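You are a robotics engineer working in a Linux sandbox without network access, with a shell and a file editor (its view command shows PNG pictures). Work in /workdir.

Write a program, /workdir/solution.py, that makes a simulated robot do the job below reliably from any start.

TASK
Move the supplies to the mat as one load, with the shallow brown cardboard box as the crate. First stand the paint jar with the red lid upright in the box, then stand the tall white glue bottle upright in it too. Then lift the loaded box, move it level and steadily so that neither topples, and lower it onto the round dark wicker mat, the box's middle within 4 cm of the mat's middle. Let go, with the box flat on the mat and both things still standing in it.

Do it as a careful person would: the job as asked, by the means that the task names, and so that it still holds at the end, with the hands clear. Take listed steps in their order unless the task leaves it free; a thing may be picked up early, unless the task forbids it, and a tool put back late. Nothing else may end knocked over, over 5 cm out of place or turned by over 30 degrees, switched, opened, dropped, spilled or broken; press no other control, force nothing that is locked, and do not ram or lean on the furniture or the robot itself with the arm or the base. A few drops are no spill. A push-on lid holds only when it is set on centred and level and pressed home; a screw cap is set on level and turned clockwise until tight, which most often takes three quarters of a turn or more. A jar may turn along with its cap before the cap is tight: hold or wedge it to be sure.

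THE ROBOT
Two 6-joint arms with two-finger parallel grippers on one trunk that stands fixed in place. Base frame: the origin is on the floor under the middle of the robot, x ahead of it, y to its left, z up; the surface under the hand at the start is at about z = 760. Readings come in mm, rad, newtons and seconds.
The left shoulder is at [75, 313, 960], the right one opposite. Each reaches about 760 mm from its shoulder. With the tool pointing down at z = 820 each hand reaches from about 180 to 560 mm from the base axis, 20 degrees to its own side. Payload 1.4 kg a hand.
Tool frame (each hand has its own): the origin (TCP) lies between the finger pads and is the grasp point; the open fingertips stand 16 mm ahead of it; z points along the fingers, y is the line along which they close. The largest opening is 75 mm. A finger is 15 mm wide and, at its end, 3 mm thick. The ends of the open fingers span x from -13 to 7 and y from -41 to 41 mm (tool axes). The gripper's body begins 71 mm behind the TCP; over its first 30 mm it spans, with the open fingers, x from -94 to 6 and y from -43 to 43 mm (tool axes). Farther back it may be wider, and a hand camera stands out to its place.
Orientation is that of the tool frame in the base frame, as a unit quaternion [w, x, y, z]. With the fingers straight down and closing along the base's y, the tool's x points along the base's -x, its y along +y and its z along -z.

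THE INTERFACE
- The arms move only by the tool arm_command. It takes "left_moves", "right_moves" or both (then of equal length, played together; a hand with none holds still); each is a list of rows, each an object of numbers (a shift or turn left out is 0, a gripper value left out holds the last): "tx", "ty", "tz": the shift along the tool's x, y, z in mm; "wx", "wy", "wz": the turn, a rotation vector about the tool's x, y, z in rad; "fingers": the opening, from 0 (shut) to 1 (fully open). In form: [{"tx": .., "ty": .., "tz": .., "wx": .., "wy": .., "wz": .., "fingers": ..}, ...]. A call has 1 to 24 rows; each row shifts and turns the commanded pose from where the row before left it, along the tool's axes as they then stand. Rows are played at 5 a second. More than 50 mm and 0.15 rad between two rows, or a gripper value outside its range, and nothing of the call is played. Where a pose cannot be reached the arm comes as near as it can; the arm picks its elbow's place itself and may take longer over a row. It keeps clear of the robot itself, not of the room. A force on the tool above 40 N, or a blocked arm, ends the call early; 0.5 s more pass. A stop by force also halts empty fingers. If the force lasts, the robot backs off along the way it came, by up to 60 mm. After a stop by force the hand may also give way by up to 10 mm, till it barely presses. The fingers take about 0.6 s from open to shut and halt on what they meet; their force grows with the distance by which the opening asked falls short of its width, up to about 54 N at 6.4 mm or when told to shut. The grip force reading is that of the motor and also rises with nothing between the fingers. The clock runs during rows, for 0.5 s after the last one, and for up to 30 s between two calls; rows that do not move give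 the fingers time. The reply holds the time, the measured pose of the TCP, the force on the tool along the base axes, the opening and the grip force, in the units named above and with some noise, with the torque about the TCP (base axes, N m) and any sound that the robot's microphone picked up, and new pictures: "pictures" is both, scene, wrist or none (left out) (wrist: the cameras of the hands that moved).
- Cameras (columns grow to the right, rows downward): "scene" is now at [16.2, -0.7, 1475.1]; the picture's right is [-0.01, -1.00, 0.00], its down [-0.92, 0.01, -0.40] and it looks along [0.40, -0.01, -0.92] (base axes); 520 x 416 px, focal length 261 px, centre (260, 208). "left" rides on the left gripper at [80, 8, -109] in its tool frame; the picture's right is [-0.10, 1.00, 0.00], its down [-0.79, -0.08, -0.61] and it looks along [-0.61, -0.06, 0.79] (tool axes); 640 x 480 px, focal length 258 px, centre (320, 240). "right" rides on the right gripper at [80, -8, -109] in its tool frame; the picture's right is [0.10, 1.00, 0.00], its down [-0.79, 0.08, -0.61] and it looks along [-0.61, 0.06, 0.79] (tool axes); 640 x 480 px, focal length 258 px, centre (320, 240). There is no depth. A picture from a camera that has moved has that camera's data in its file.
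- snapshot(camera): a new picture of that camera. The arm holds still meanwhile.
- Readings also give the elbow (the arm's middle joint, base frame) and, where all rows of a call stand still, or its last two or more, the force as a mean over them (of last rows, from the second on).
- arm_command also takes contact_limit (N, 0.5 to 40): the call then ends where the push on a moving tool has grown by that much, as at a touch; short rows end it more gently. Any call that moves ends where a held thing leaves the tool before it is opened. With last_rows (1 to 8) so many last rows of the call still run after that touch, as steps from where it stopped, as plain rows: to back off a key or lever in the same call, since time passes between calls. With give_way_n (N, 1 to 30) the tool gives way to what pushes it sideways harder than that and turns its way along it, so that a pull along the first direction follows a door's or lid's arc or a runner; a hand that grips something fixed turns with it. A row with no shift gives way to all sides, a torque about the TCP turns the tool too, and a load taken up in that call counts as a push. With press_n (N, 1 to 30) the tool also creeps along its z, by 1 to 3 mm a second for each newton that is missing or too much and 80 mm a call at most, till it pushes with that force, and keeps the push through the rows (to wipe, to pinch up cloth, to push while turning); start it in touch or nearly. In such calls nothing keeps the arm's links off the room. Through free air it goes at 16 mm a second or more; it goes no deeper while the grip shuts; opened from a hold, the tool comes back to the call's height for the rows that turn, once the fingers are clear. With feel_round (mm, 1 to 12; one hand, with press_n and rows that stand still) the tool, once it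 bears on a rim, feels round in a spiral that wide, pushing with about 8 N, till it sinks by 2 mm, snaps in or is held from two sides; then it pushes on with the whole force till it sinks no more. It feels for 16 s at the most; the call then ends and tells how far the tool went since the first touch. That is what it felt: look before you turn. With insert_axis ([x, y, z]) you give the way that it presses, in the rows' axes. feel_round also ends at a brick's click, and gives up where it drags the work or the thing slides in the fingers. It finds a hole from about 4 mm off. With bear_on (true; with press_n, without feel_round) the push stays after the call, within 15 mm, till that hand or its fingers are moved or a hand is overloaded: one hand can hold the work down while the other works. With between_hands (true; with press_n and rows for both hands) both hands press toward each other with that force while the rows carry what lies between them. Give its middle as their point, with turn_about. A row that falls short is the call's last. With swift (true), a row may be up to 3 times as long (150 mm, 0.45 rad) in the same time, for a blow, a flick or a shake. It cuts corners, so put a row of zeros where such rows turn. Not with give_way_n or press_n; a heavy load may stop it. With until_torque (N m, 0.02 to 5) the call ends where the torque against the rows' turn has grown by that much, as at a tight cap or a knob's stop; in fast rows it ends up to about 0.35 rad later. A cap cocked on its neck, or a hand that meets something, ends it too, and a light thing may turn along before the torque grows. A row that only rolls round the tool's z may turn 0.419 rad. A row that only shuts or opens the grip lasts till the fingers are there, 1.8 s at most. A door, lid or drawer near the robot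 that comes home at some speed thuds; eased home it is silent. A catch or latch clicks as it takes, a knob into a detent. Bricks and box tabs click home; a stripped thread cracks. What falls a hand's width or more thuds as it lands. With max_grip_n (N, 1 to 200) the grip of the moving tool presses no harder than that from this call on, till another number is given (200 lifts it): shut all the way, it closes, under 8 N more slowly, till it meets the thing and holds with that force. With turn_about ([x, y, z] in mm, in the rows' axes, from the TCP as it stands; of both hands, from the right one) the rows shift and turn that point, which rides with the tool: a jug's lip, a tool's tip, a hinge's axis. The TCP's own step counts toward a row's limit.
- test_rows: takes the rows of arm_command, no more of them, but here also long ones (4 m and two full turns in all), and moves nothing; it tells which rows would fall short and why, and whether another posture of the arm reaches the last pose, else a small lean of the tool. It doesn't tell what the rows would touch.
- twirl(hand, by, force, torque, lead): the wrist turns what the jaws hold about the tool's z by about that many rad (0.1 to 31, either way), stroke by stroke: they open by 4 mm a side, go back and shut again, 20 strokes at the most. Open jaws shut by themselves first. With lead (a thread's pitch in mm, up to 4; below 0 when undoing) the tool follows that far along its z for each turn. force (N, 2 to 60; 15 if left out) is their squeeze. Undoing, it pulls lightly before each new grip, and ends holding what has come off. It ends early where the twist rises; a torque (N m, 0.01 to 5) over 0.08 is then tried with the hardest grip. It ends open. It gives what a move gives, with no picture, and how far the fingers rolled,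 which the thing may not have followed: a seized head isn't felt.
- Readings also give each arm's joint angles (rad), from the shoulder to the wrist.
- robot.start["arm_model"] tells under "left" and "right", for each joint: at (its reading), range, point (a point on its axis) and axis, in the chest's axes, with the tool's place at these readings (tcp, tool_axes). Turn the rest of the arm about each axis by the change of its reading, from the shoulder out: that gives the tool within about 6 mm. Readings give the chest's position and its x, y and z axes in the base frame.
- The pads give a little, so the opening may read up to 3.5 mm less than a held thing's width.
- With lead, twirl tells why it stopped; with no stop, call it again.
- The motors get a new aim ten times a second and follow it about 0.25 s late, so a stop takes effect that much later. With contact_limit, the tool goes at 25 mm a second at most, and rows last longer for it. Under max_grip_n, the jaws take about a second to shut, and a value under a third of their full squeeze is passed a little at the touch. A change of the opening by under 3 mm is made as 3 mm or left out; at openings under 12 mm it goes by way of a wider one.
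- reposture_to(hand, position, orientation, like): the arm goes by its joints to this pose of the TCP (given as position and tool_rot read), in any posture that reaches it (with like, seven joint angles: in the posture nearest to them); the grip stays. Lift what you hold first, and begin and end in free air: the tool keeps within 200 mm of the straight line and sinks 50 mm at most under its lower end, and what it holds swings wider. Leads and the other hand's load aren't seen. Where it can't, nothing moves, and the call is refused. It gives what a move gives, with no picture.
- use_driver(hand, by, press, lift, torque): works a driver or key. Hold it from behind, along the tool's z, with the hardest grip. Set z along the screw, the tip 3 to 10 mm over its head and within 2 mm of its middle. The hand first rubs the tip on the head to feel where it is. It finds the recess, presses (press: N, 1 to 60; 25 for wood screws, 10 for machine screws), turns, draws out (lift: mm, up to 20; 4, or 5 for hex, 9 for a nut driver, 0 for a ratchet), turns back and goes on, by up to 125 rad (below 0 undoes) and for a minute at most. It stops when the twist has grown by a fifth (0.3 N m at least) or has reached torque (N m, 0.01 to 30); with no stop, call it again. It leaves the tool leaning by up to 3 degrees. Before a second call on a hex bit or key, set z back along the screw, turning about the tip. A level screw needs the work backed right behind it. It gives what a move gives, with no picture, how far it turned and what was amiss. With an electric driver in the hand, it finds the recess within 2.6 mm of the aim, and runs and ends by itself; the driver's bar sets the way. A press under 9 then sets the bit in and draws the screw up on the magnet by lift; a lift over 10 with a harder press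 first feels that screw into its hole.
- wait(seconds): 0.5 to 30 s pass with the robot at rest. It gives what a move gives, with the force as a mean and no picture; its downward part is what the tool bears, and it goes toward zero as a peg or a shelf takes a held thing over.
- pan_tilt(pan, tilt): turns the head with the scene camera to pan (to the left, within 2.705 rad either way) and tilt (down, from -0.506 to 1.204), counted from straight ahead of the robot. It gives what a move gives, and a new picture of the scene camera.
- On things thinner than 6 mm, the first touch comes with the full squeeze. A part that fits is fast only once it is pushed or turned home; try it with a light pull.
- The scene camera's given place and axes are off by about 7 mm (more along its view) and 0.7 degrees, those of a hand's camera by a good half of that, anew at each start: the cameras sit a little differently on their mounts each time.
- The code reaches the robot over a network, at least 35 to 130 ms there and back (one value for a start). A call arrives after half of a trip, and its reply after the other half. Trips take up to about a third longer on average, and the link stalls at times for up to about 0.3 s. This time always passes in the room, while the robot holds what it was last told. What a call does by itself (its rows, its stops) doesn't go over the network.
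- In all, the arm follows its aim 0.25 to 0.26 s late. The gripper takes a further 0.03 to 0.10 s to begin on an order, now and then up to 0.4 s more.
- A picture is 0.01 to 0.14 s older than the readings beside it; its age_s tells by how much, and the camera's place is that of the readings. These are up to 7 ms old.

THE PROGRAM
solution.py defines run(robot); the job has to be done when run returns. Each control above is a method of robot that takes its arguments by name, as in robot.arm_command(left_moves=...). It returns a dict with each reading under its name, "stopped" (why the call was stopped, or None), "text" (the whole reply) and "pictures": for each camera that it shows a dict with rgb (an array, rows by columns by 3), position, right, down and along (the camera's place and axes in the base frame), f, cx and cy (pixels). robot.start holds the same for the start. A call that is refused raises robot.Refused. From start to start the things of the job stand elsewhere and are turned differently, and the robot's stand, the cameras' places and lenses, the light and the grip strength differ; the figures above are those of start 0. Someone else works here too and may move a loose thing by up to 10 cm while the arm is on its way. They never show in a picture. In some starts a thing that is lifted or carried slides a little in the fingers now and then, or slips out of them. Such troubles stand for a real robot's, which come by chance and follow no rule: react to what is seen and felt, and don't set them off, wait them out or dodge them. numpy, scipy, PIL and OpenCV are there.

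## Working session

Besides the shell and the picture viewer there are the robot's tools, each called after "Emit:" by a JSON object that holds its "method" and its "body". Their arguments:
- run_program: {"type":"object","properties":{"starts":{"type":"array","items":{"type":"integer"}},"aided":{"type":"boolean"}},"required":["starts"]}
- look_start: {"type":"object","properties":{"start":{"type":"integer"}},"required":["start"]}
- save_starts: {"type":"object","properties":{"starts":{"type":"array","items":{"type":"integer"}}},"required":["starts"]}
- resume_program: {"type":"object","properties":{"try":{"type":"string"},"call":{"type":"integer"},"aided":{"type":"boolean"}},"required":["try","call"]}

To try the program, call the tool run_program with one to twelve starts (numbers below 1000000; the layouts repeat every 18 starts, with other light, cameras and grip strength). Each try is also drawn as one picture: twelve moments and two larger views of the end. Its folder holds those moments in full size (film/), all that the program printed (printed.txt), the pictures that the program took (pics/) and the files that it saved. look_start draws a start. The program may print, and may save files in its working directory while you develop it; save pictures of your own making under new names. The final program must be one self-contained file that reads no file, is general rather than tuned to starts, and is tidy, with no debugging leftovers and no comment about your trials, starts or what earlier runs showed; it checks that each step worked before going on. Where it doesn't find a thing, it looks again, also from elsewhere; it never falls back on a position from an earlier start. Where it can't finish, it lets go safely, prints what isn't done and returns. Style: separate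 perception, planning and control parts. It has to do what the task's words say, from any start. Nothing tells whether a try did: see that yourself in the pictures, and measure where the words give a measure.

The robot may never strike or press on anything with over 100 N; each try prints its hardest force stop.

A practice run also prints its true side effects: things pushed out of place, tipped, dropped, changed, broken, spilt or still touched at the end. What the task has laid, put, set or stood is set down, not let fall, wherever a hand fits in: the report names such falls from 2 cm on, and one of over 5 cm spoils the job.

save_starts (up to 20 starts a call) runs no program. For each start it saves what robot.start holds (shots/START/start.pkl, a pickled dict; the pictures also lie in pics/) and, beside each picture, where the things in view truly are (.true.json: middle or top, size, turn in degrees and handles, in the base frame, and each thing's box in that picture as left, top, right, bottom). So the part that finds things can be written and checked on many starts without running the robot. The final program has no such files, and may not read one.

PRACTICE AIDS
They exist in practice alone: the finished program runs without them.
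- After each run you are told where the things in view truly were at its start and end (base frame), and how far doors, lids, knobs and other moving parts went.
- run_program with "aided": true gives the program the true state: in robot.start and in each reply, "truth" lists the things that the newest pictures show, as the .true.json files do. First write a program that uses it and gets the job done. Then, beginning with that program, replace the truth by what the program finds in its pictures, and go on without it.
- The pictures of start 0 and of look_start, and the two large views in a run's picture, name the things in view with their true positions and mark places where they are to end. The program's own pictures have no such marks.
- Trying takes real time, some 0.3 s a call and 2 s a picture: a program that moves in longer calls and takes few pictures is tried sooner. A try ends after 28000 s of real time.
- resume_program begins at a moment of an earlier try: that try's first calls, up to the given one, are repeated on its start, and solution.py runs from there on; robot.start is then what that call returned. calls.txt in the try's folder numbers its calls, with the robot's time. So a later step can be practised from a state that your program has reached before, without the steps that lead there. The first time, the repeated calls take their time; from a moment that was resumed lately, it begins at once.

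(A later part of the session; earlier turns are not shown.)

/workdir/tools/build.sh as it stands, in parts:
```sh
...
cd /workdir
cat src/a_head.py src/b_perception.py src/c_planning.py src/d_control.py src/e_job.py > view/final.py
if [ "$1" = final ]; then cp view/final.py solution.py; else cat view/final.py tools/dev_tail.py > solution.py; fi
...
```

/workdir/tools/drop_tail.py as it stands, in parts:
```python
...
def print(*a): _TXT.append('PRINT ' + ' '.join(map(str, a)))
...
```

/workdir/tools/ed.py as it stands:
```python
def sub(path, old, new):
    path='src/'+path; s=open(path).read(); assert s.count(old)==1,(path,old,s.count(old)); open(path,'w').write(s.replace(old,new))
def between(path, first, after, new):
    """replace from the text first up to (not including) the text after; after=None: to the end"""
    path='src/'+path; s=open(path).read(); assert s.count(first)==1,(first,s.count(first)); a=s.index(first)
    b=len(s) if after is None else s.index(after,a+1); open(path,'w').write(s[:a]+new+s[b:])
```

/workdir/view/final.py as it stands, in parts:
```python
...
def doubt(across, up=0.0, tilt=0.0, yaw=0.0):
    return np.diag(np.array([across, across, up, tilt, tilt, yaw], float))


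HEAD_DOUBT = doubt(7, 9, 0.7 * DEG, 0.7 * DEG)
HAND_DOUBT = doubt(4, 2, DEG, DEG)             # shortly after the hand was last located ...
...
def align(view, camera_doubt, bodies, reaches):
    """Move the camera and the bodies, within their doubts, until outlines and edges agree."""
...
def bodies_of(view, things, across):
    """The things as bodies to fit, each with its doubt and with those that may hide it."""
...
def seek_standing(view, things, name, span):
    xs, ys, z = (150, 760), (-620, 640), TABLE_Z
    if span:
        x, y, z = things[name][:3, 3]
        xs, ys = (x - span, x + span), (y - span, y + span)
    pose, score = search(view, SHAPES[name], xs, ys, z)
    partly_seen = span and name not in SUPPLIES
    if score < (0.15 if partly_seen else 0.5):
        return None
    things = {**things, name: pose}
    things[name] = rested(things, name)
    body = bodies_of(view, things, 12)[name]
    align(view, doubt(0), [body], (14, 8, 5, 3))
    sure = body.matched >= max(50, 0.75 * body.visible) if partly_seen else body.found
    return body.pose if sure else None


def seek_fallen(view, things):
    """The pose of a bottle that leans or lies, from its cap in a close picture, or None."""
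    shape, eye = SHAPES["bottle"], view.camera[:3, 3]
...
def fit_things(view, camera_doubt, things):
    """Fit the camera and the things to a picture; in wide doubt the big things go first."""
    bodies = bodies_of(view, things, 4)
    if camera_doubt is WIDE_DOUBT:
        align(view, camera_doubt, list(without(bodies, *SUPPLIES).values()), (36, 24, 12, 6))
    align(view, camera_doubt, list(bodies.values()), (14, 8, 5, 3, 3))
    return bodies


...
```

View /workdir/view/a.png

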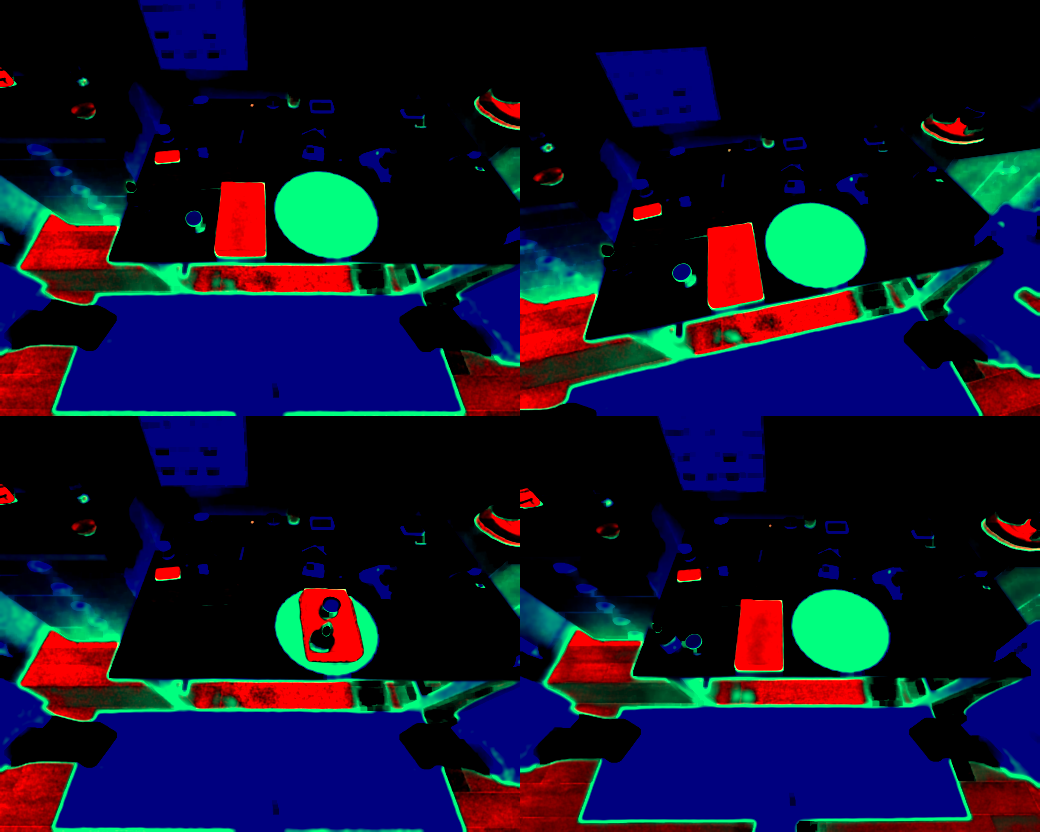

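```bash
cd /workdir && cp view/final.py view/final_before.py && python - <<'EOF'
import sys; sys.path.insert(0,'tools')
from ed import *
sub('b_perception.py','''    align(view, doubt(0), [body], (14, 8, 5, 3))
    sure = body.matched >= max(50, 0.75 * body.visible) if partly_seen else body.found
    return body.pose if sure else None
''','''    align(view, doubt(0), [body], (14, 8, 5, 3))
    pose = body.pose
    body.doubt += doubt(0, 15)  # the camera's height is unsure, and with it the outline's size
    align(view, doubt(0), [body], (5, 3))
    sure = body.matched >= max(50, 0.75 * body.visible) if partly_seen else body.found
    return pose if sure else None
''')
EOF
tools/build.sh; ls runs/*/log.pkl | wc -l; du -sh runs; cat > tools/t_head.py <<'EOF'
import pickle,time,sys,glob,re
def load(f):
    g={}; exec(open(f).read(),g); return g
A,B=load('view/final_before.py'),load('view/final.py')
def surv(g,pic):
    v=g['View'](pic); th={}
    for n in ('mat','box','jar','bottle'):
        p=g['seek'](v,th,n)
        if p is not None: th[n]=p
    b=g['fit_things'](v,g['HEAD_DOUBT'],th) if th else {}
    return {n:x.agreement for n,x in b.items() if x.found}
cnt=[0,0,0]; low=[]
for f in sorted(glob.glob('runs/03[5-9]*/log.pkl'))[int(sys.argv[1])::2]:
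    L=pickle.load(open(f,'rb'))
    idx=[i for i,e in enumerate(L) if e[0]=='pan_tilt' and e[1]['pan']==0]
    for i in idx[:1]+idx[-1:]:
        pic=L[i][2]['pictures']['scene']; a,b=surv(A,pic),surv(B,pic)
        cnt[0]+=1; cnt[1]+=len(a)<4; cnt[2]+=len(b)<4
        if len(a)<4 or len(b)<4: print(f[5:-8],i,list(a),{n:round(x,2) for n,x in b.items()})
        low.append(min(b.get('mat',1),b.get('box',1)))
    del L
print(cnt,[round(x,2) for x in sorted(low)[:6]])
EOF
(python tools/t_head.py 0 & python tools/t_head.py 1; wait)
```

```text
1364 view/final.py
176
11G	runs
036_start2019 135 ['mat', 'box', 'jar'] {'mat': 0.92, 'box': 0.99, 'jar': 1.0}
038_start2030 5 ['jar', 'bottle'] {'mat': 0.92, 'box': 0.97, 'jar': 1.0}
038_start2030 127 ['box', 'jar', 'bottle'] {'mat': 0.9, 'box': 0.72, 'jar': 0.92, 'bottle': 0.67}
[36, 3, 2] [0.72, 0.8, 0.8, 0.85, 0.85, 0.87]
037_start2019 1 ['mat', 'box', 'jar'] {'mat': 0.92, 'box': 0.99, 'jar': 1.0}
038_start2033 5 ['box', 'jar', 'bottle'] {'mat': 0.74, 'box': 0.95, 'jar': 1.0, 'bottle': 0.8}
038_start2033 118 ['box', 'jar', 'bottle'] {'mat': 0.9, 'box': 0.92, 'jar': 1.0, 'bottle': 1.0}
[38, 3, 1] [0.74, 0.77, 0.78, 0.86, 0.86, 0.86]
```

```bash
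cd /workdir && python - <<'EOF'
import sys; sys.path.insert(0,'tools')
from ed import *
sub('b_perception.py','''    bodies = bodies_of(view, things, 4)
''','''    bodies = bodies_of(view, things, 15 if camera_doubt is HEAD_DOUBT else 4)
''')
sub('b_perception.py','HEAD_DOUBT = doubt(7, 9,','HEAD_DOUBT = doubt(7, 14,')
EOF
tools/build.sh; cat > tools/t_head2.py <<'EOF'
import pickle,time,sys,glob,re,numpy as np
def load(f):
    g={}; exec(open(f).read(),g); return g
A,B=load('view/final_before.py'),load('view/final.py')
N={'gift box':'box','wicker mat':'mat','barn red paint jar':'jar','glue bottle':'bottle'}
def surv(g,pic):
    v=g['View'](pic); th={}; c=v.camera
    for n in ('mat','box','jar','bottle'):
        p=g['seek'](v,th,n)
        if p is not None: th[n]=p
    th=g['observe'](v,th,g['HEAD_DOUBT']) if th else {}
    return th,(v.camera-c)[:3,3]
cnt=[0,0,0]; E=[[],[]]; Z=[]; R=[[],[]]
for f in sorted(glob.glob('runs/0[23]*/log.pkl'))[int(sys.argv[1])::2]:
    try: L=pickle.load(open(f,'rb'))
    except Exception: continue
    idx=[i for i,e in enumerate(L) if e[0]=='pan_tilt' and e[1]['pan']==0]
    for i in idx[:1]+idx[-1:]:
        pic=L[i][2]['pictures']['scene']; (a,_),(b,z)=surv(A,pic),surv(B,pic); Z.append(z[2])
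        cnt[0]+=1; cnt[1]+=len(a)<4; cnt[2]+=len(b)<4
        if set(a)-set(b): print(f[5:-8],i,list(a),list(b))
        T={N[t['name']]:np.array(t['centre'][:2]) for t in L[i][2].get('truth',[]) if t['name'] in N and 'centre' in t and t['tilt']<5}
        for k,th in enumerate((a,b)):
            E[k]+=[np.linalg.norm(th[n][:2,3]-T[n]) for n in th if n in T]
            R[k]+=[np.linalg.norm(th[n][:2,3]-T[n]-th['box'][:2,3]+T['box']) for n in th if n in T and n!='box' and 'box' in th and 'box' in T]
    del L
print(cnt,'dz',np.percentile(Z,[0,10,50,90,100]).round(),*['err %s rel %s'%(np.percentile(e,[50,90,100]).round(),np.percentile(r,[50,90,100]).round()) for e,r in zip(E,R)])
EOF
(python tools/t_head2.py 0 & python tools/t_head2.py 1; wait)
```

```text
1364 view/final.py
034_start326 1 ['mat', 'box', 'jar', 'bottle'] ['mat', 'box', 'jar']
[82, 4, 2] dz [-14.  -8.   3.  14.  24.] err [ 8. 17. 21.] rel [ 2.  6. 13.] err [ 8. 14. 17.] rel [2. 5. 9.]
[84, 2, 0] dz [-12.  -6.   5.  11.  22.] err [ 9. 19. 26.] rel [2. 5. 8.] err [ 8. 15. 23.] rel [2. 4. 6.]
```

Emit:
{"method": "run_program", "body": {"starts": [2030,2036,2037,2038,2039,2040,2041,2042,2043,2044,2045,2046]}}

```text
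start 2030: the program ran to its end; ended at 207 s after 107 calls; force stops 0; side effects: none; picture: runs/039_start2030/film.png
truly, at the start (base frame, mm): barn red paint jar middle [418.0, 223.0, 794.0], turned 30.0 degrees; gift box top [440.0, 60.0, 764.0], turned 0.0 degrees; glue bottle middle [482.0, 415.0, 847.0], turned 116.0 degrees; gift box middle [440.0, 60.0, 790.0], turned 0.0 degrees; wicker mat middle [490.0, -250.0, 764.0], turned -90.0 degrees; blank plaque middle [635.0, 180.0, 766.0], turned -86.0 degrees; rough plaque middle [630.0, 380.0, 766.0], turned -95.0 degrees
truly, at the end (base frame, mm): barn red paint jar middle [536.0, -258.0, 806.0], turned 25.0 degrees; gift box top [485.0, -251.0, 772.0], turned -1.0 degrees; glue bottle middle [374.0, -199.0, 859.0], turned 63.0 degrees; gift box middle [485.0, -251.0, 798.0], turned -1.0 degrees; wicker mat middle [490.0, -250.0, 764.0], turned -90.0 degrees
truly, parts that move: loaded glue stick slides from 0 (shut) to 126 (open) mm: 0 at the start, 0 to 0 on the way, 0 at the end; glue gun trigger turns from 0 (shut) to 17 (open) degrees: -0 at the start, -0 to -0 on the way, -0 at the end
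Done: the box is on the mat, and the jar and the bottle stand in it.

start 2036: the program ran to its end; ended at 192 s after 102 calls; force stops 0; side effects: none; picture: runs/039_start2036/film.png
truly, at the start (base frame, mm): barn red paint jar middle [381.0, 218.0, 794.0], turned -1.0 degrees; gift box top [440.0, 60.0, 764.0], turned 0.0 degrees; glue bottle middle [396.0, 374.0, 847.0], turned -125.0 degrees; gift box middle [440.0, 60.0, 790.0], turned 0.0 degrees; wicker mat middle [490.0, -250.0, 764.0], turned -90.0 degrees; blank plaque middle [635.0, 180.0, 766.0], turned -86.0 degrees; rough plaque middle [630.0, 380.0, 766.0], turned -95.0 degrees
truly, at the end (base frame, mm): barn red paint jar middle [543.0, -257.0, 806.0], turned -18.0 degrees; gift box top [493.0, -249.0, 772.0], turned 0.0 degrees; glue bottle middle [389.0, -193.0, 859.0], turned -175.0 degrees; gift box middle [493.0, -249.0, 798.0], turned 0.0 degrees; wicker mat middle [490.0, -250.0, 764.0], turned -90.0 degrees
truly, parts that move: loaded glue stick slides from 0 (shut) to 126 (open) mm: 0 at the start, 0 to 0 on the way, 0 at the end; glue gun trigger turns from 0 (shut) to 17 (open) degrees: -0 at the start, -0 to -0 on the way, -0 at the end
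Done: the box is on the mat, and the jar and the bottle stand in it.

start 2037: the program ran to its end; ended at 203 s after 105 calls; force stops 0; side effects: none; picture: runs/039_start2037/film.png
truly, at the start (base frame, mm): barn red paint jar middle [339.0, 217.0, 794.0], turned 11.0 degrees; gift box top [390.0, 60.0, 764.0], turned 0.0 degrees; glue bottle middle [411.0, 412.0, 847.0], turned -71.0 degrees; gift box middle [390.0, 60.0, 790.0], turned 0.0 degrees; wicker mat middle [440.0, -250.0, 764.0], turned -90.0 degrees; wood offcut middle [595.0, 43.0, 764.0], turned -50.0 degrees; blank plaque middle [585.0, 180.0, 766.0], turned -86.0 degrees; rough plaque middle [580.0, 380.0, 766.0], turned -95.0 degrees
truly, at the end (base frame, mm): barn red paint jar middle [492.0, -258.0, 806.0], turned -6.0 degrees; gift box top [441.0, -248.0, 772.0], turned -1.0 degrees; glue bottle middle [334.0, -197.0, 859.0], turned -130.0 degrees; gift box middle [441.0, -248.0, 798.0], turned -1.0 degrees; wicker mat middle [440.0, -250.0, 764.0], turned -90.0 degrees
truly, parts that move: loaded glue stick slides from 0 (shut) to 126 (open) mm: 0 at the start, 0 to 0 on the way, 0 at the end; glue gun trigger turns from 0 (shut) to 17 (open) degrees: -0 at the start, -0 to -0 on the way, -0 at the end
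Done: the box is on the mat, and the jar and the bottle stand in it.

start 2038: the program ran to its end; ended at 206 s after 104 calls; force stops 0; side effects: none; picture: runs/039_start2038/film.png
truly, at the start (base frame, mm): barn red paint jar middle [316.0, 252.0, 794.0], turned 10.0 degrees; gift box top [440.0, 10.0, 764.0], turned 0.0 degrees; glue bottle middle [452.0, 352.0, 847.0], turned 114.0 degrees; gift box middle [440.0, 10.0, 790.0], turned 0.0 degrees; wicker mat middle [490.0, -300.0, 764.0], turned -90.0 degrees; rough plaque middle [630.0, 330.0, 766.0], turned -95.0 degrees; blank plaque middle [635.0, 130.0, 766.0], turned -86.0 degrees
truly, at the end (base frame, mm): barn red paint jar middle [541.0, -311.0, 806.0], turned 15.0 degrees; gift box top [491.0, -303.0, 772.0], turned -1.0 degrees; glue bottle middle [381.0, -252.0, 859.0], turned 59.0 degrees; gift box middle [491.0, -303.0, 798.0], turned -1.0 degrees; wicker mat middle [490.0, -300.0, 764.0], turned -90.0 degrees
truly, parts that move: loaded glue stick slides from 0 (shut) to 126 (open) mm: 0 at the start, 0 to 0 on the way, 0 at the end; glue gun trigger turns from 0 (shut) to 17 (open) degrees: -0 at the start, -0 to -0 on the way, -0 at the end
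Done: the box is on the mat, and the jar and the bottle stand in it.

start 2039: the program ran to its end; ended at 197 s after 104 calls; force stops 0; side effects: none; picture: runs/039_start2039/film.png
truly, at the start (base frame, mm): barn red paint jar middle [399.0, 185.0, 794.0], turned 125.0 degrees; gift box top [490.0, 10.0, 764.0], turned 0.0 degrees; glue bottle middle [452.0, 303.0, 847.0], turned -68.0 degrees; gift box middle [490.0, 10.0, 790.0], turned 0.0 degrees; wicker mat middle [540.0, -300.0, 764.0], turned -90.0 degrees
truly, at the end (base frame, mm): barn red paint jar middle [596.0, -312.0, 806.0], turned 112.0 degrees; gift box top [537.0, -299.0, 772.0], turned -1.0 degrees; glue bottle middle [424.0, -249.0, 859.0], turned -105.0 degrees; gift box middle [537.0, -299.0, 798.0], turned -1.0 degrees; wicker mat middle [540.0, -300.0, 764.0], turned -90.0 degrees
truly, parts that move: loaded glue stick slides from 0 (shut) to 126 (open) mm: 0 at the start, 0 to 0 on the way, 0 at the end; glue gun trigger turns from 0 (shut) to 17 (open) degrees: -0 at the start, -0 to -0 on the way, -0 at the end
Done: the box is on the mat, and the jar and the bottle stand in it.

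start 2040: the program ran to its end; ended at 198 s after 104 calls; force stops 0; side effects: none; picture: runs/039_start2040/film.png
truly, at the start (base frame, mm): barn red paint jar middle [412.0, 222.0, 794.0], turned 65.0 degrees; gift box top [440.0, 10.0, 764.0], turned 0.0 degrees; glue bottle middle [506.0, 174.0, 847.0], turned 40.0 degrees; gift box middle [440.0, 10.0, 790.0], turned 0.0 degrees; wicker mat middle [490.0, -300.0, 764.0], turned -90.0 degrees; blank plaque middle [635.0, 130.0, 766.0], turned -86.0 degrees
truly, at the end (base frame, mm): barn red paint jar middle [534.0, -305.0, 806.0], turned 44.0 degrees; gift box top [486.0, -300.0, 772.0], turned 0.0 degrees; glue bottle middle [382.0, -246.0, 859.0], turned 22.0 degrees; gift box middle [486.0, -300.0, 798.0], turned 0.0 degrees; wicker mat middle [490.0, -300.0, 764.0], turned -90.0 degrees
truly, parts that move: loaded glue stick slides from 0 (shut) to 126 (open) mm: 0 at the start, 0 to 0 on the way, 0 at the end; glue gun trigger turns from 0 (shut) to 17 (open) degrees: -0 at the start, -0 to -0 on the way, -0 at the end
Done: the box is on the mat, and the jar and the bottle stand in it.

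start 2041: the program ran to its end; ended at 198 s after 103 calls; force stops 0; side effects: none; picture: runs/039_start2041/film.png
truly, at the start (base frame, mm): barn red paint jar middle [536.0, 254.0, 794.0], turned -39.0 degrees; gift box top [490.0, 60.0, 764.0], turned 0.0 degrees; glue bottle middle [498.0, 359.0, 847.0], turned 20.0 degrees; gift box middle [490.0, 60.0, 790.0], turned 0.0 degrees; wicker mat middle [540.0, -250.0, 764.0], turned -90.0 degrees
truly, at the end (base frame, mm): barn red paint jar middle [570.0, -262.0, 806.0], turned -92.0 degrees; gift box top [537.0, -251.0, 772.0], turned -1.0 degrees; glue bottle middle [434.0, -196.0, 859.0], turned -22.0 degrees; gift box middle [537.0, -251.0, 798.0], turned -1.0 degrees; wicker mat middle [540.0, -250.0, 764.0], turned -90.0 degrees
truly, parts that move: loaded glue stick slides from 0 (shut) to 126 (open) mm: 0 at the start, 0 to 0 on the way, 0 at the end; glue gun trigger turns from 0 (shut) to 17 (open) degrees: -0 at the start, -0 to -0 on the way, -0 at the end
Done: the box is on the mat, and the jar and the bottle stand in it.

start 2042: the program ran to its end; ended at 201 s after 104 calls; force stops 0; side effects: none; picture: runs/039_start2042/film.png
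truly, at the start (base frame, mm): barn red paint jar middle [412.0, 253.0, 794.0], turned -79.0 degrees; gift box top [440.0, 110.0, 764.0], turned 0.0 degrees; glue bottle middle [490.0, 408.0, 847.0], turned 35.0 degrees; gift box middle [440.0, 110.0, 790.0], turned 0.0 degrees; wicker mat middle [490.0, -200.0, 764.0], turned -90.0 degrees; blank plaque middle [635.0, 230.0, 766.0], turned -86.0 degrees; wood offcut middle [645.0, 93.0, 764.0], turned -50.0 degrees; rough plaque middle [630.0, 430.0, 766.0], turned -95.0 degrees
truly, at the end (base frame, mm): barn red paint jar middle [538.0, -209.0, 806.0], turned -37.0 degrees; gift box top [489.0, -202.0, 772.0], turned 0.0 degrees; glue bottle middle [386.0, -148.0, 859.0], turned -8.0 degrees; gift box middle [489.0, -202.0, 798.0], turned 0.0 degrees; wicker mat middle [490.0, -200.0, 764.0], turned -90.0 degrees
truly, parts that move: loaded glue stick slides from 0 (shut) to 126 (open) mm: 0 at the start, 0 to 0 on the way, 0 at the end; glue gun trigger turns from 0 (shut) to 17 (open) degrees: -0 at the start, -0 to -0 on the way, -0 at the end
Done: the box is on the mat, and the jar and the bottle stand in it.

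start 2043: the program ran to its end; ended at 213 s after 111 calls; force stops 0; side effects: none; picture: runs/039_start2043/film.png
truly, at the start (base frame, mm): barn red paint jar middle [339.0, 250.0, 794.0], turned 101.0 degrees; gift box top [420.0, 105.0, 764.0], turned 177.0 degrees; glue bottle middle [497.0, 376.0, 847.0], turned -33.0 degrees; gift box middle [420.0, 105.0, 790.0], turned 177.0 degrees; wicker mat middle [490.0, -200.0, 764.0], turned -90.0 degrees; blank plaque middle [635.0, 230.0, 766.0], turned -86.0 degrees; wood offcut middle [645.0, 93.0, 764.0], turned -50.0 degrees; rough plaque middle [630.0, 430.0, 766.0], turned -95.0 degrees
truly, at the end (base frame, mm): barn red paint jar middle [539.0, -214.0, 806.0], turned 72.0 degrees; gift box top [490.0, -201.0, 772.0], turned 176.0 degrees; glue bottle middle [381.0, -143.0, 859.0], turned -75.0 degrees; gift box middle [490.0, -201.0, 798.0], turned 176.0 degrees; wicker mat middle [490.0, -200.0, 764.0], turned -90.0 degrees
truly, parts that move: loaded glue stick slides from 0 (shut) to 126 (open) mm: 0 at the start, 0 to 0 on the way, 0 at the end; glue gun trigger turns from 0 (shut) to 17 (open) degrees: -0 at the start, -0 to -0 on the way, -0 at the end
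Done: the box is on the mat, and the jar and the bottle stand in it.

start 2044: the program ran to its end; ended at 240 s after 124 calls; force stops 0; side effects: none; picture: runs/039_start2044/film.png
truly, at the start (base frame, mm): barn red paint jar middle [373.0, 259.0, 794.0], turned 44.0 degrees; gift box top [440.0, 110.0, 764.0], turned 0.0 degrees; glue bottle middle [325.0, 395.0, 847.0], turned -170.0 degrees; gift box middle [440.0, 110.0, 790.0], turned 0.0 degrees; wicker mat middle [490.0, -200.0, 764.0], turned -90.0 degrees; blank plaque middle [635.0, 230.0, 766.0], turned -86.0 degrees; rough plaque middle [630.0, 430.0, 766.0], turned -95.0 degrees
truly, at the end (base frame, mm): barn red paint jar middle [536.0, -208.0, 806.0], turned -49.0 degrees; gift box top [485.0, -199.0, 772.0], turned 0.0 degrees; glue bottle middle [379.0, -145.0, 859.0], turned 140.0 degrees; gift box middle [485.0, -199.0, 798.0], turned 0.0 degrees; wicker mat middle [490.0, -200.0, 764.0], turned -90.0 degrees
truly, parts that move: loaded glue stick slides from 0 (shut) to 126 (open) mm: 0 at the start, 0 to 0 on the way, 0 at the end; glue gun trigger turns from 0 (shut) to 17 (open) degrees: -0 at the start, -0 to -0 on the way, -0 at the end
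Setback: stopped in row 5 (left hand): the held thing left the tool
Done: the box is on the mat, and the jar and the bottle stand in it.

start 2045: the program ran to its end; ended at 267 s after 142 calls; force stops 0; side effects: none; picture: runs/039_start2045/film.png
truly, at the start (base frame, mm): barn red paint jar middle [417.0, 308.0, 794.0], turned -33.0 degrees; gift box top [353.0, 133.0, 764.0], turned -1.0 degrees; glue bottle middle [320.0, 439.0, 847.0], turned -171.0 degrees; gift box middle [353.0, 133.0, 790.0], turned -1.0 degrees; wicker mat middle [440.0, -200.0, 764.0], turned -90.0 degrees; wood offcut middle [569.0, 41.0, 764.0], turned -105.0 degrees; blank plaque middle [585.0, 230.0, 766.0], turned -86.0 degrees; wood offcut middle [595.0, 93.0, 764.0], turned -50.0 degrees; rough plaque middle [580.0, 430.0, 766.0], turned -95.0 degrees
truly, at the end (base frame, mm): barn red paint jar middle [490.0, -208.0, 806.0], turned -63.0 degrees; gift box top [440.0, -198.0, 772.0], turned -2.0 degrees; glue bottle middle [333.0, -145.0, 859.0], turned 52.0 degrees; gift box middle [440.0, -198.0, 798.0], turned -2.0 degrees; wicker mat middle [440.0, -200.0, 764.0], turned -90.0 degrees
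truly, parts that move: loaded glue stick slides from 0 (shut) to 126 (open) mm: 0 at the start, 0 to 0 on the way, 0 at the end; glue gun trigger turns from 0 (shut) to 17 (open) degrees: -0 at the start, -0 to -0 on the way, -0 at the end
Setback: stopped in row 5 (left hand): the held thing left the tool
Done: the box is on the mat, and the jar and the bottle stand in it.

start 2046: the program ran to its end; ended at 245 s after 132 calls; force stops 0; side effects: none; picture: runs/039_start2046/film.png
truly, at the start (base frame, mm): barn red paint jar middle [412.0, 358.0, 794.0], turned -51.0 degrees; gift box top [490.0, 110.0, 764.0], turned 0.0 degrees; glue bottle middle [463.0, 456.0, 847.0], turned -144.0 degrees; gift box middle [490.0, 110.0, 790.0], turned 0.0 degrees; wicker mat middle [540.0, -200.0, 764.0], turned -90.0 degrees
truly, at the end (base frame, mm): barn red paint jar middle [569.0, -209.0, 806.0], turned -127.0 degrees; gift box top [542.0, -200.0, 772.0], turned 0.0 degrees; glue bottle middle [439.0, -145.0, 859.0], turned 166.0 degrees; gift box middle [542.0, -200.0, 798.0], turned 0.0 degrees; wicker mat middle [540.0, -200.0, 764.0], turned -90.0 degrees
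truly, parts that move: loaded glue stick slides from 0 (shut) to 126 (open) mm: 0 at the start, 0 to 0 on the way, 0 at the end; glue gun trigger turns from 0 (shut) to 17 (open) degrees: -0 at the start, -0 to -0 on the way, -0 at the end
Setback: the jar has slid in the fingers
Done: the box is on the mat, and the jar and the bottle stand in it.
```

```bash
cd /workdir && python - <<'EOF'
import sys; sys.path.insert(0,'tools')
from ed import *
between('a_head.py','The head camera finds the four things.','Lengths are in mm','''The head camera finds the four things. Each hand then fits their known outlines in its own
pictures, which tells both where they are and where the hand truly is. The hand that is better
placed loads the box; the right hand pinches a long wall and carries it. After every step, and
after anything unexpected, the table is surveyed again and the next step follows from what is
seen: what slides in the fingers is set down and taken anew, and a toppled bottle is stood up.

''')
EOF
tools/build.sh final; rm -rf view/src_v19; cp -r src view/src_v19; cp solution.py view/solution_v19.py
awk 'length>100{print FILENAME": "FNR": "length}' solution.py
python - <<'EOF'
import ast,re,collections
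src=open('/workdir/solution.py').read(); t=ast.parse(src)
defs=set()
for n in ast.walk(t):
    if isinstance(n,(ast.FunctionDef,ast.ClassDef)): defs.add(n.name)
    if isinstance(n,ast.Name) and isinstance(n.ctx,ast.Store): defs.add(n.id)
    if isinstance(n,ast.Attribute) and isinstance(n.ctx,ast.Store): defs.add(n.attr)
    if isinstance(n,ast.alias): defs.add(n.asname or n.name)
uses=collections.Counter()
for n in ast.walk(t):
    if isinstance(n,ast.Name) and isinstance(n.ctx,ast.Load): uses[n.id]+=1
    if isinstance(n,ast.Attribute) and isinstance(n.ctx,ast.Load): uses[n.attr]+=1
print('unused:',sorted(d for d in defs if not uses[d]))
for f in ast.walk(t):
    if isinstance(f,ast.FunctionDef):
        loads={n.id for n in ast.walk(f) if isinstance(n,ast.Name) and isinstance(n.ctx,ast.Load)}
        st={n.id for n in ast.walk(f) if isinstance(n,ast.Name) and isinstance(n.ctx,ast.Store)}|{a.arg for a in f.args.args}
        if st-loads-{'_','self'}: print(f.name,st-loads-{'_','self'})
EOF
grep -nE "open\(|pickle|truth|print\(|TODO|debug|trial|start [0-9]" solution.py; python -m pyflakes solution.py 2>&1 | head -3; grep -nE "#" solution.py | grep -v "=====" | wc -l
```

```text
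1365 view/final.py
unused: ['_', '__init__', 'run']
1352:            print("Setback:", str(setback).split(";")[0])
1361:        print("Done: the box is on the mat, and the jar and the bottle stand in it.")
1363:        print("Not done:", "; ".join(UNDONE[step] for step in job.steps + ["check"]))
1365:        print("Not done: the hands could not be taken clear.")
python3.13: No module named pyflakes
68
```

Emit:
{"method": "run_program", "body": {"starts": [3000,3001,3002,3003,3004,3005,3006,3007,3008,3009,3010,3011]}}

```text
start 3000: the program ran to its end; ended at 201 s after 101 calls; force stops 0; side effects: none; picture: runs/040_start3000/film.png
truly, at the start (base frame, mm): barn red paint jar middle [412.0, 358.0, 794.0], turned -51.0 degrees; gift box top [490.0, 110.0, 764.0], turned 0.0 degrees; glue bottle middle [463.0, 456.0, 847.0], turned -144.0 degrees; gift box middle [490.0, 110.0, 790.0], turned 0.0 degrees; wicker mat middle [540.0, -200.0, 764.0], turned -90.0 degrees
truly, at the end (base frame, mm): barn red paint jar middle [590.0, -210.0, 806.0], turned -84.0 degrees; gift box top [538.0, -200.0, 772.0], turned -1.0 degrees; glue bottle middle [436.0, -143.0, 859.0], turned 167.0 degrees; gift box middle [538.0, -200.0, 798.0], turned -1.0 degrees; wicker mat middle [540.0, -200.0, 764.0], turned -90.0 degrees
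truly, parts that move: loaded glue stick slides from 0 (shut) to 126 (open) mm: 0 at the start, 0 to 0 on the way, 0 at the end; glue gun trigger turns from 0 (shut) to 17 (open) degrees: -0 at the start, -0 to -0 on the way, -0 at the end
Done: the box is on the mat, and the jar and the bottle stand in it.

start 3001: the program ran to its end; ended at 206 s after 109 calls; force stops 0; side effects: none; picture: runs/040_start3001/film.png
truly, at the start (base frame, mm): barn red paint jar middle [490.0, 163.0, 794.0], turned 89.0 degrees; gift box top [490.0, 10.0, 764.0], turned 0.0 degrees; glue bottle middle [542.0, 294.0, 847.0], turned 94.0 degrees; gift box middle [490.0, 10.0, 790.0], turned 0.0 degrees; wicker mat middle [540.0, -300.0, 764.0], turned -90.0 degrees
truly, at the end (base frame, mm): barn red paint jar middle [592.0, -310.0, 806.0], turned 75.0 degrees; gift box top [536.0, -298.0, 772.0], turned 0.0 degrees; glue bottle middle [426.0, -247.0, 859.0], turned 58.0 degrees; gift box middle [536.0, -298.0, 798.0], turned 0.0 degrees; wicker mat middle [540.0, -300.0, 764.0], turned -90.0 degrees
truly, parts that move: loaded glue stick slides from 0 (shut) to 126 (open) mm: 0 at the start, 0 to 0 on the way, 0 at the end; glue gun trigger turns from 0 (shut) to 17 (open) degrees: -0 at the start, -0 to -0 on the way, -0 at the end
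Done: the box is on the mat, and the jar and the bottle stand in it.

start 3002: the program ran to its end; ended at 194 s after 100 calls; force stops 0; side effects: none; picture: runs/040_start3002/film.png
truly, at the start (base frame, mm): barn red paint jar middle [418.0, 223.0, 794.0], turned 30.0 degrees; gift box top [440.0, 60.0, 764.0], turned 0.0 degrees; glue bottle middle [482.0, 415.0, 847.0], turned 116.0 degrees; gift box middle [440.0, 60.0, 790.0], turned 0.0 degrees; wicker mat middle [490.0, -250.0, 764.0], turned -90.0 degrees; blank plaque middle [635.0, 180.0, 766.0], turned -86.0 degrees; rough plaque middle [630.0, 380.0, 766.0], turned -95.0 degrees; wood offcut middle [645.0, 43.0, 764.0], turned -50.0 degrees
truly, at the end (base frame, mm): barn red paint jar middle [532.0, -259.0, 806.0], turned 12.0 degrees; gift box top [481.0, -251.0, 772.0], turned 0.0 degrees; glue bottle middle [370.0, -201.0, 859.0], turned 63.0 degrees; gift box middle [481.0, -251.0, 798.0], turned 0.0 degrees; wicker mat middle [490.0, -250.0, 764.0], turned -90.0 degrees
truly, parts that move: loaded glue stick slides from 0 (shut) to 126 (open) mm: 0 at the start, 0 to 0 on the way, 0 at the end; glue gun trigger turns from 0 (shut) to 17 (open) degrees: -0 at the start, -0 to -0 on the way, -0 at the end
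Done: the box is on the mat, and the jar and the bottle stand in it.

start 3003: the program ran to its end; ended at 200 s after 107 calls; force stops 0; side effects: none; picture: runs/040_start3003/film.png
truly, at the start (base frame, mm): barn red paint jar middle [299.0, 176.0, 794.0], turned 99.0 degrees; gift box top [390.0, 10.0, 764.0], turned 0.0 degrees; glue bottle middle [415.0, 244.0, 847.0], turned -57.0 degrees; gift box middle [390.0, 10.0, 790.0], turned 0.0 degrees; wicker mat middle [440.0, -300.0, 764.0], turned -90.0 degrees; blank plaque middle [585.0, 130.0, 766.0], turned -86.0 degrees; rough plaque middle [580.0, 330.0, 766.0], turned -95.0 degrees; wood offcut middle [595.0, -7.0, 764.0], turned -50.0 degrees; foam brush middle [716.0, 145.0, 766.0], turned 82.0 degrees; sanding block middle [705.0, 350.0, 775.0], turned -82.0 degrees
truly, at the end (base frame, mm): barn red paint jar middle [486.0, -315.0, 806.0], turned 100.0 degrees; gift box top [435.0, -302.0, 772.0], turned -3.0 degrees; glue bottle middle [326.0, -248.0, 859.0], turned -96.0 degrees; gift box middle [435.0, -302.0, 798.0], turned -3.0 degrees; wicker mat middle [440.0, -300.0, 764.0], turned -90.0 degrees
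truly, parts that move: loaded glue stick slides from 0 (shut) to 126 (open) mm: 0 at the start, 0 to 0 on the way, 0 at the end; glue gun trigger turns from 0 (shut) to 17 (open) degrees: -0 at the start, -0 to -0 on the way, -0 at the end
Done: the box is on the mat, and the jar and the bottle stand in it.

start 3004: the program ran to its end; ended at 202 s after 105 calls; force stops 0; side effects: none; picture: runs/040_start3004/film.png
truly, at the start (base frame, mm): barn red paint jar middle [474.0, 282.0, 794.0], turned -81.0 degrees; gift box top [440.0, 110.0, 764.0], turned 0.0 degrees; glue bottle middle [424.0, 379.0, 847.0], turned 66.0 degrees; gift box middle [440.0, 110.0, 790.0], turned 0.0 degrees; wicker mat middle [490.0, -200.0, 764.0], turned -90.0 degrees; blank plaque middle [635.0, 230.0, 766.0], turned -86.0 degrees
truly, at the end (base frame, mm): barn red paint jar middle [536.0, -214.0, 806.0], turned -149.0 degrees; gift box top [485.0, -203.0, 772.0], turned 0.0 degrees; glue bottle middle [381.0, -149.0, 859.0], turned 25.0 degrees; gift box middle [485.0, -203.0, 798.0], turned 0.0 degrees; wicker mat middle [490.0, -200.0, 764.0], turned -90.0 degrees
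truly, parts that move: loaded glue stick slides from 0 (shut) to 126 (open) mm: 0 at the start, 0 to 0 on the way, 0 at the end; glue gun trigger turns from 0 (shut) to 17 (open) degrees: -0 at the start, -0 to -0 on the way, -0 at the end
Done: the box is on the mat, and the jar and the bottle stand in it.

start 3005: the program ran to its end; ended at 275 s after 151 calls; force stops 0; side effects: none; picture: runs/040_start3005/film.png
truly, at the start (base frame, mm): barn red paint jar middle [476.0, 242.0, 794.0], turned -177.0 degrees; gift box top [440.0, 60.0, 764.0], turned 0.0 degrees; glue bottle middle [392.0, 380.0, 847.0], turned -41.0 degrees; gift box middle [440.0, 60.0, 790.0], turned 0.0 degrees; wicker mat middle [490.0, -250.0, 764.0], turned -90.0 degrees; blank plaque middle [635.0, 180.0, 766.0], turned -86.0 degrees; rough plaque middle [630.0, 380.0, 766.0], turned -95.0 degrees
truly, at the end (base frame, mm): barn red paint jar middle [541.0, -261.0, 806.0], turned 160.0 degrees; gift box top [490.0, -251.0, 772.0], turned -1.0 degrees; glue bottle middle [377.0, -200.0, 859.0], turned -84.0 degrees; gift box middle [490.0, -251.0, 798.0], turned -1.0 degrees; wicker mat middle [490.0, -250.0, 764.0], turned -90.0 degrees
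truly, parts that move: loaded glue stick slides from 0 (shut) to 126 (open) mm: 0 at the start, 0 to 0 on the way, 0 at the end; glue gun trigger turns from 0 (shut) to 17 (open) degrees: -0 at the start, -0 to -0 on the way, -0 at the end
Setback: the bottle has slid in the fingers
Setback: stopped in row 6 (left hand): the held thing left the tool
Done: the box is on the mat, and the jar and the bottle stand in it.

start 3006: the program ran to its end; ended at 203 s after 109 calls; force stops 0; side effects: none; picture: runs/040_start3006/film.png
truly, at the start (base frame, mm): barn red paint jar middle [479.0, 198.0, 794.0], turned 74.0 degrees; gift box top [401.0, 32.0, 764.0], turned -11.0 degrees; glue bottle middle [472.0, 367.0, 847.0], turned 152.0 degrees; gift box middle [401.0, 32.0, 790.0], turned -11.0 degrees; wicker mat middle [490.0, -300.0, 764.0], turned -90.0 degrees; wood offcut middle [619.0, -59.0, 764.0], turned -105.0 degrees; wood offcut middle [645.0, -7.0, 764.0], turned -50.0 degrees
truly, at the end (base frame, mm): barn red paint jar middle [533.0, -318.0, 806.0], turned 46.0 degrees; gift box top [487.0, -301.0, 772.0], turned -12.0 degrees; glue bottle middle [386.0, -230.0, 859.0], turned 95.0 degrees; gift box middle [487.0, -301.0, 798.0], turned -12.0 degrees; wicker mat middle [490.0, -300.0, 764.0], turned -90.0 degrees
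truly, parts that move: loaded glue stick slides from 0 (shut) to 126 (open) mm: 0 at the start, 0 to 0 on the way, 0 at the end; glue gun trigger turns from 0 (shut) to 17 (open) degrees: -0 at the start, -0 to -0 on the way, -0 at the end
Done: the box is on the mat, and the jar and the bottle stand in it.

start 3007: the program ran to its end; ended at 254 s after 138 calls; force stops 0; side effects: none; picture: runs/040_start3007/film.png
truly, at the start (base frame, mm): barn red paint jar middle [502.0, 238.0, 794.0], turned 70.0 degrees; gift box top [490.0, 60.0, 764.0], turned 0.0 degrees; glue bottle middle [375.0, 310.0, 847.0], turned -82.0 degrees; gift box middle [490.0, 60.0, 790.0], turned 0.0 degrees; wicker mat middle [540.0, -250.0, 764.0], turned -90.0 degrees; blank plaque middle [685.0, 180.0, 766.0], turned -86.0 degrees; rough plaque middle [680.0, 380.0, 766.0], turned -95.0 degrees
truly, at the end (base frame, mm): barn red paint jar middle [590.0, -257.0, 806.0], turned 35.0 degrees; gift box top [536.0, -251.0, 772.0], turned -1.0 degrees; glue bottle middle [426.0, -202.0, 859.0], turned -117.0 degrees; gift box middle [536.0, -251.0, 798.0], turned -1.0 degrees; wicker mat middle [540.0, -250.0, 764.0], turned -90.0 degrees
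truly, parts that move: loaded glue stick slides from 0 (shut) to 126 (open) mm: 0 at the start, 0 to 0 on the way, 0 at the end; glue gun trigger turns from 0 (shut) to 17 (open) degrees: -0 at the start, -0 to -0 on the way, -0 at the end
Setback: stopped in row 5 (right hand): the held thing left the tool
Done: the box is on the mat, and the jar and the bottle stand in it.

start 3008: the program ran to its end; ended at 291 s after 152 calls; force stops 0; side effects: none; picture: runs/040_start3008/film.png
truly, at the start (base frame, mm): barn red paint jar middle [381.0, 218.0, 794.0], turned -1.0 degrees; gift box top [440.0, 60.0, 764.0], turned 0.0 degrees; glue bottle middle [396.0, 374.0, 847.0], turned -125.0 degrees; gift box middle [440.0, 60.0, 790.0], turned 0.0 degrees; wicker mat middle [490.0, -250.0, 764.0], turned -90.0 degrees; blank plaque middle [635.0, 180.0, 766.0], turned -86.0 degrees; rough plaque middle [630.0, 380.0, 766.0], turned -95.0 degrees
truly, at the end (base frame, mm): barn red paint jar middle [538.0, -258.0, 806.0], turned -73.0 degrees; gift box top [490.0, -249.0, 772.0], turned 0.0 degrees; glue bottle middle [387.0, -193.0, 859.0], turned 169.0 degrees; gift box middle [490.0, -249.0, 798.0], turned 0.0 degrees; wicker mat middle [490.0, -250.0, 764.0], turned -90.0 degrees
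truly, parts that move: loaded glue stick slides from 0 (shut) to 126 (open) mm: 0 at the start, 0 to 0 on the way, 0 at the end; glue gun trigger turns from 0 (shut) to 17 (open) degrees: -0 at the start, -0 to -0 on the way, -0 at the end
Setback: stopped in row 12 (left hand): the held thing left the tool
Setback: stopped in row 6 (left hand): the held thing left the tool
Done: the box is on the mat, and the jar and the bottle stand in it.

start 3009: the program ran to its end; ended at 197 s after 107 calls; force stops 0; side effects: none; picture: runs/040_start3009/film.png
truly, at the start (base frame, mm): barn red paint jar middle [339.0, 217.0, 794.0], turned 11.0 degrees; gift box top [390.0, 60.0, 764.0], turned 0.0 degrees; glue bottle middle [411.0, 412.0, 847.0], turned -71.0 degrees; gift box middle [390.0, 60.0, 790.0], turned 0.0 degrees; wicker mat middle [440.0, -250.0, 764.0], turned -90.0 degrees; blank plaque middle [585.0, 180.0, 766.0], turned -86.0 degrees; wood offcut middle [595.0, 43.0, 764.0], turned -50.0 degrees; rough plaque middle [580.0, 380.0, 766.0], turned -95.0 degrees
truly, at the end (base frame, mm): barn red paint jar middle [491.0, -257.0, 806.0], turned -7.0 degrees; gift box top [439.0, -248.0, 772.0], turned 0.0 degrees; glue bottle middle [331.0, -196.0, 859.0], turned -131.0 degrees; gift box middle [439.0, -248.0, 798.0], turned 0.0 degrees; wicker mat middle [440.0, -250.0, 764.0], turned -90.0 degrees
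truly, parts that move: loaded glue stick slides from 0 (shut) to 126 (open) mm: 0 at the start, 0 to 0 on the way, 0 at the end; glue gun trigger turns from 0 (shut) to 17 (open) degrees: -0 at the start, -0 to -0 on the way, -0 at the end
Done: the box is on the mat, and the jar and the bottle stand in it.

start 3010: the program ran to its end; ended at 200 s after 102 calls; force stops 0; side effects: none; picture: runs/040_start3010/film.png
truly, at the start (base frame, mm): barn red paint jar middle [316.0, 252.0, 794.0], turned 10.0 degrees; gift box top [440.0, 10.0, 764.0], turned 0.0 degrees; glue bottle middle [452.0, 352.0, 847.0], turned 114.0 degrees; gift box middle [440.0, 10.0, 790.0], turned 0.0 degrees; wicker mat middle [490.0, -300.0, 764.0], turned -90.0 degrees; blank plaque middle [635.0, 130.0, 766.0], turned -86.0 degrees; rough plaque middle [630.0, 330.0, 766.0], turned -95.0 degrees
truly, at the end (base frame, mm): barn red paint jar middle [533.0, -312.0, 806.0], turned 12.0 degrees; gift box top [481.0, -301.0, 772.0], turned -1.0 degrees; glue bottle middle [370.0, -249.0, 859.0], turned 64.0 degrees; gift box middle [481.0, -301.0, 798.0], turned -1.0 degrees; wicker mat middle [490.0, -300.0, 764.0], turned -90.0 degrees
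truly, parts that move: loaded glue stick slides from 0 (shut) to 126 (open) mm: 0 at the start, 0 to 0 on the way, 0 at the end; glue gun trigger turns from 0 (shut) to 17 (open) degrees: -0 at the start, -0 to -0 on the way, -0 at the end
Done: the box is on the mat, and the jar and the bottle stand in it.

start 3011: the program ran to its end; ended at 251 s after 132 calls; force stops 0; side effects: none; picture: runs/040_start3011/film.png
truly, at the start (base frame, mm): barn red paint jar middle [399.0, 185.0, 794.0], turned 125.0 degrees; gift box top [490.0, 10.0, 764.0], turned 0.0 degrees; glue bottle middle [452.0, 303.0, 847.0], turned -68.0 degrees; gift box middle [490.0, 10.0, 790.0], turned 0.0 degrees; wicker mat middle [540.0, -300.0, 764.0], turned -90.0 degrees; blank plaque middle [685.0, 130.0, 766.0], turned -86.0 degrees
truly, at the end (base frame, mm): barn red paint jar middle [588.0, -303.0, 806.0], turned 117.0 degrees; gift box top [533.0, -299.0, 772.0], turned -1.0 degrees; glue bottle middle [420.0, -248.0, 859.0], turned -106.0 degrees; gift box middle [533.0, -299.0, 798.0], turned -1.0 degrees; wicker mat middle [540.0, -300.0, 764.0], turned -90.0 degrees
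truly, parts that move: loaded glue stick slides from 0 (shut) to 126 (open) mm: 0 at the start, 0 to 0 on the way, 0 at the end; glue gun trigger turns from 0 (shut) to 17 (open) degrees: -0 at the start, -0 to -0 on the way, -0 at the end
Setback: the box has slid in the fingers
Done: the box is on the mat, and the jar and the bottle stand in it.
```

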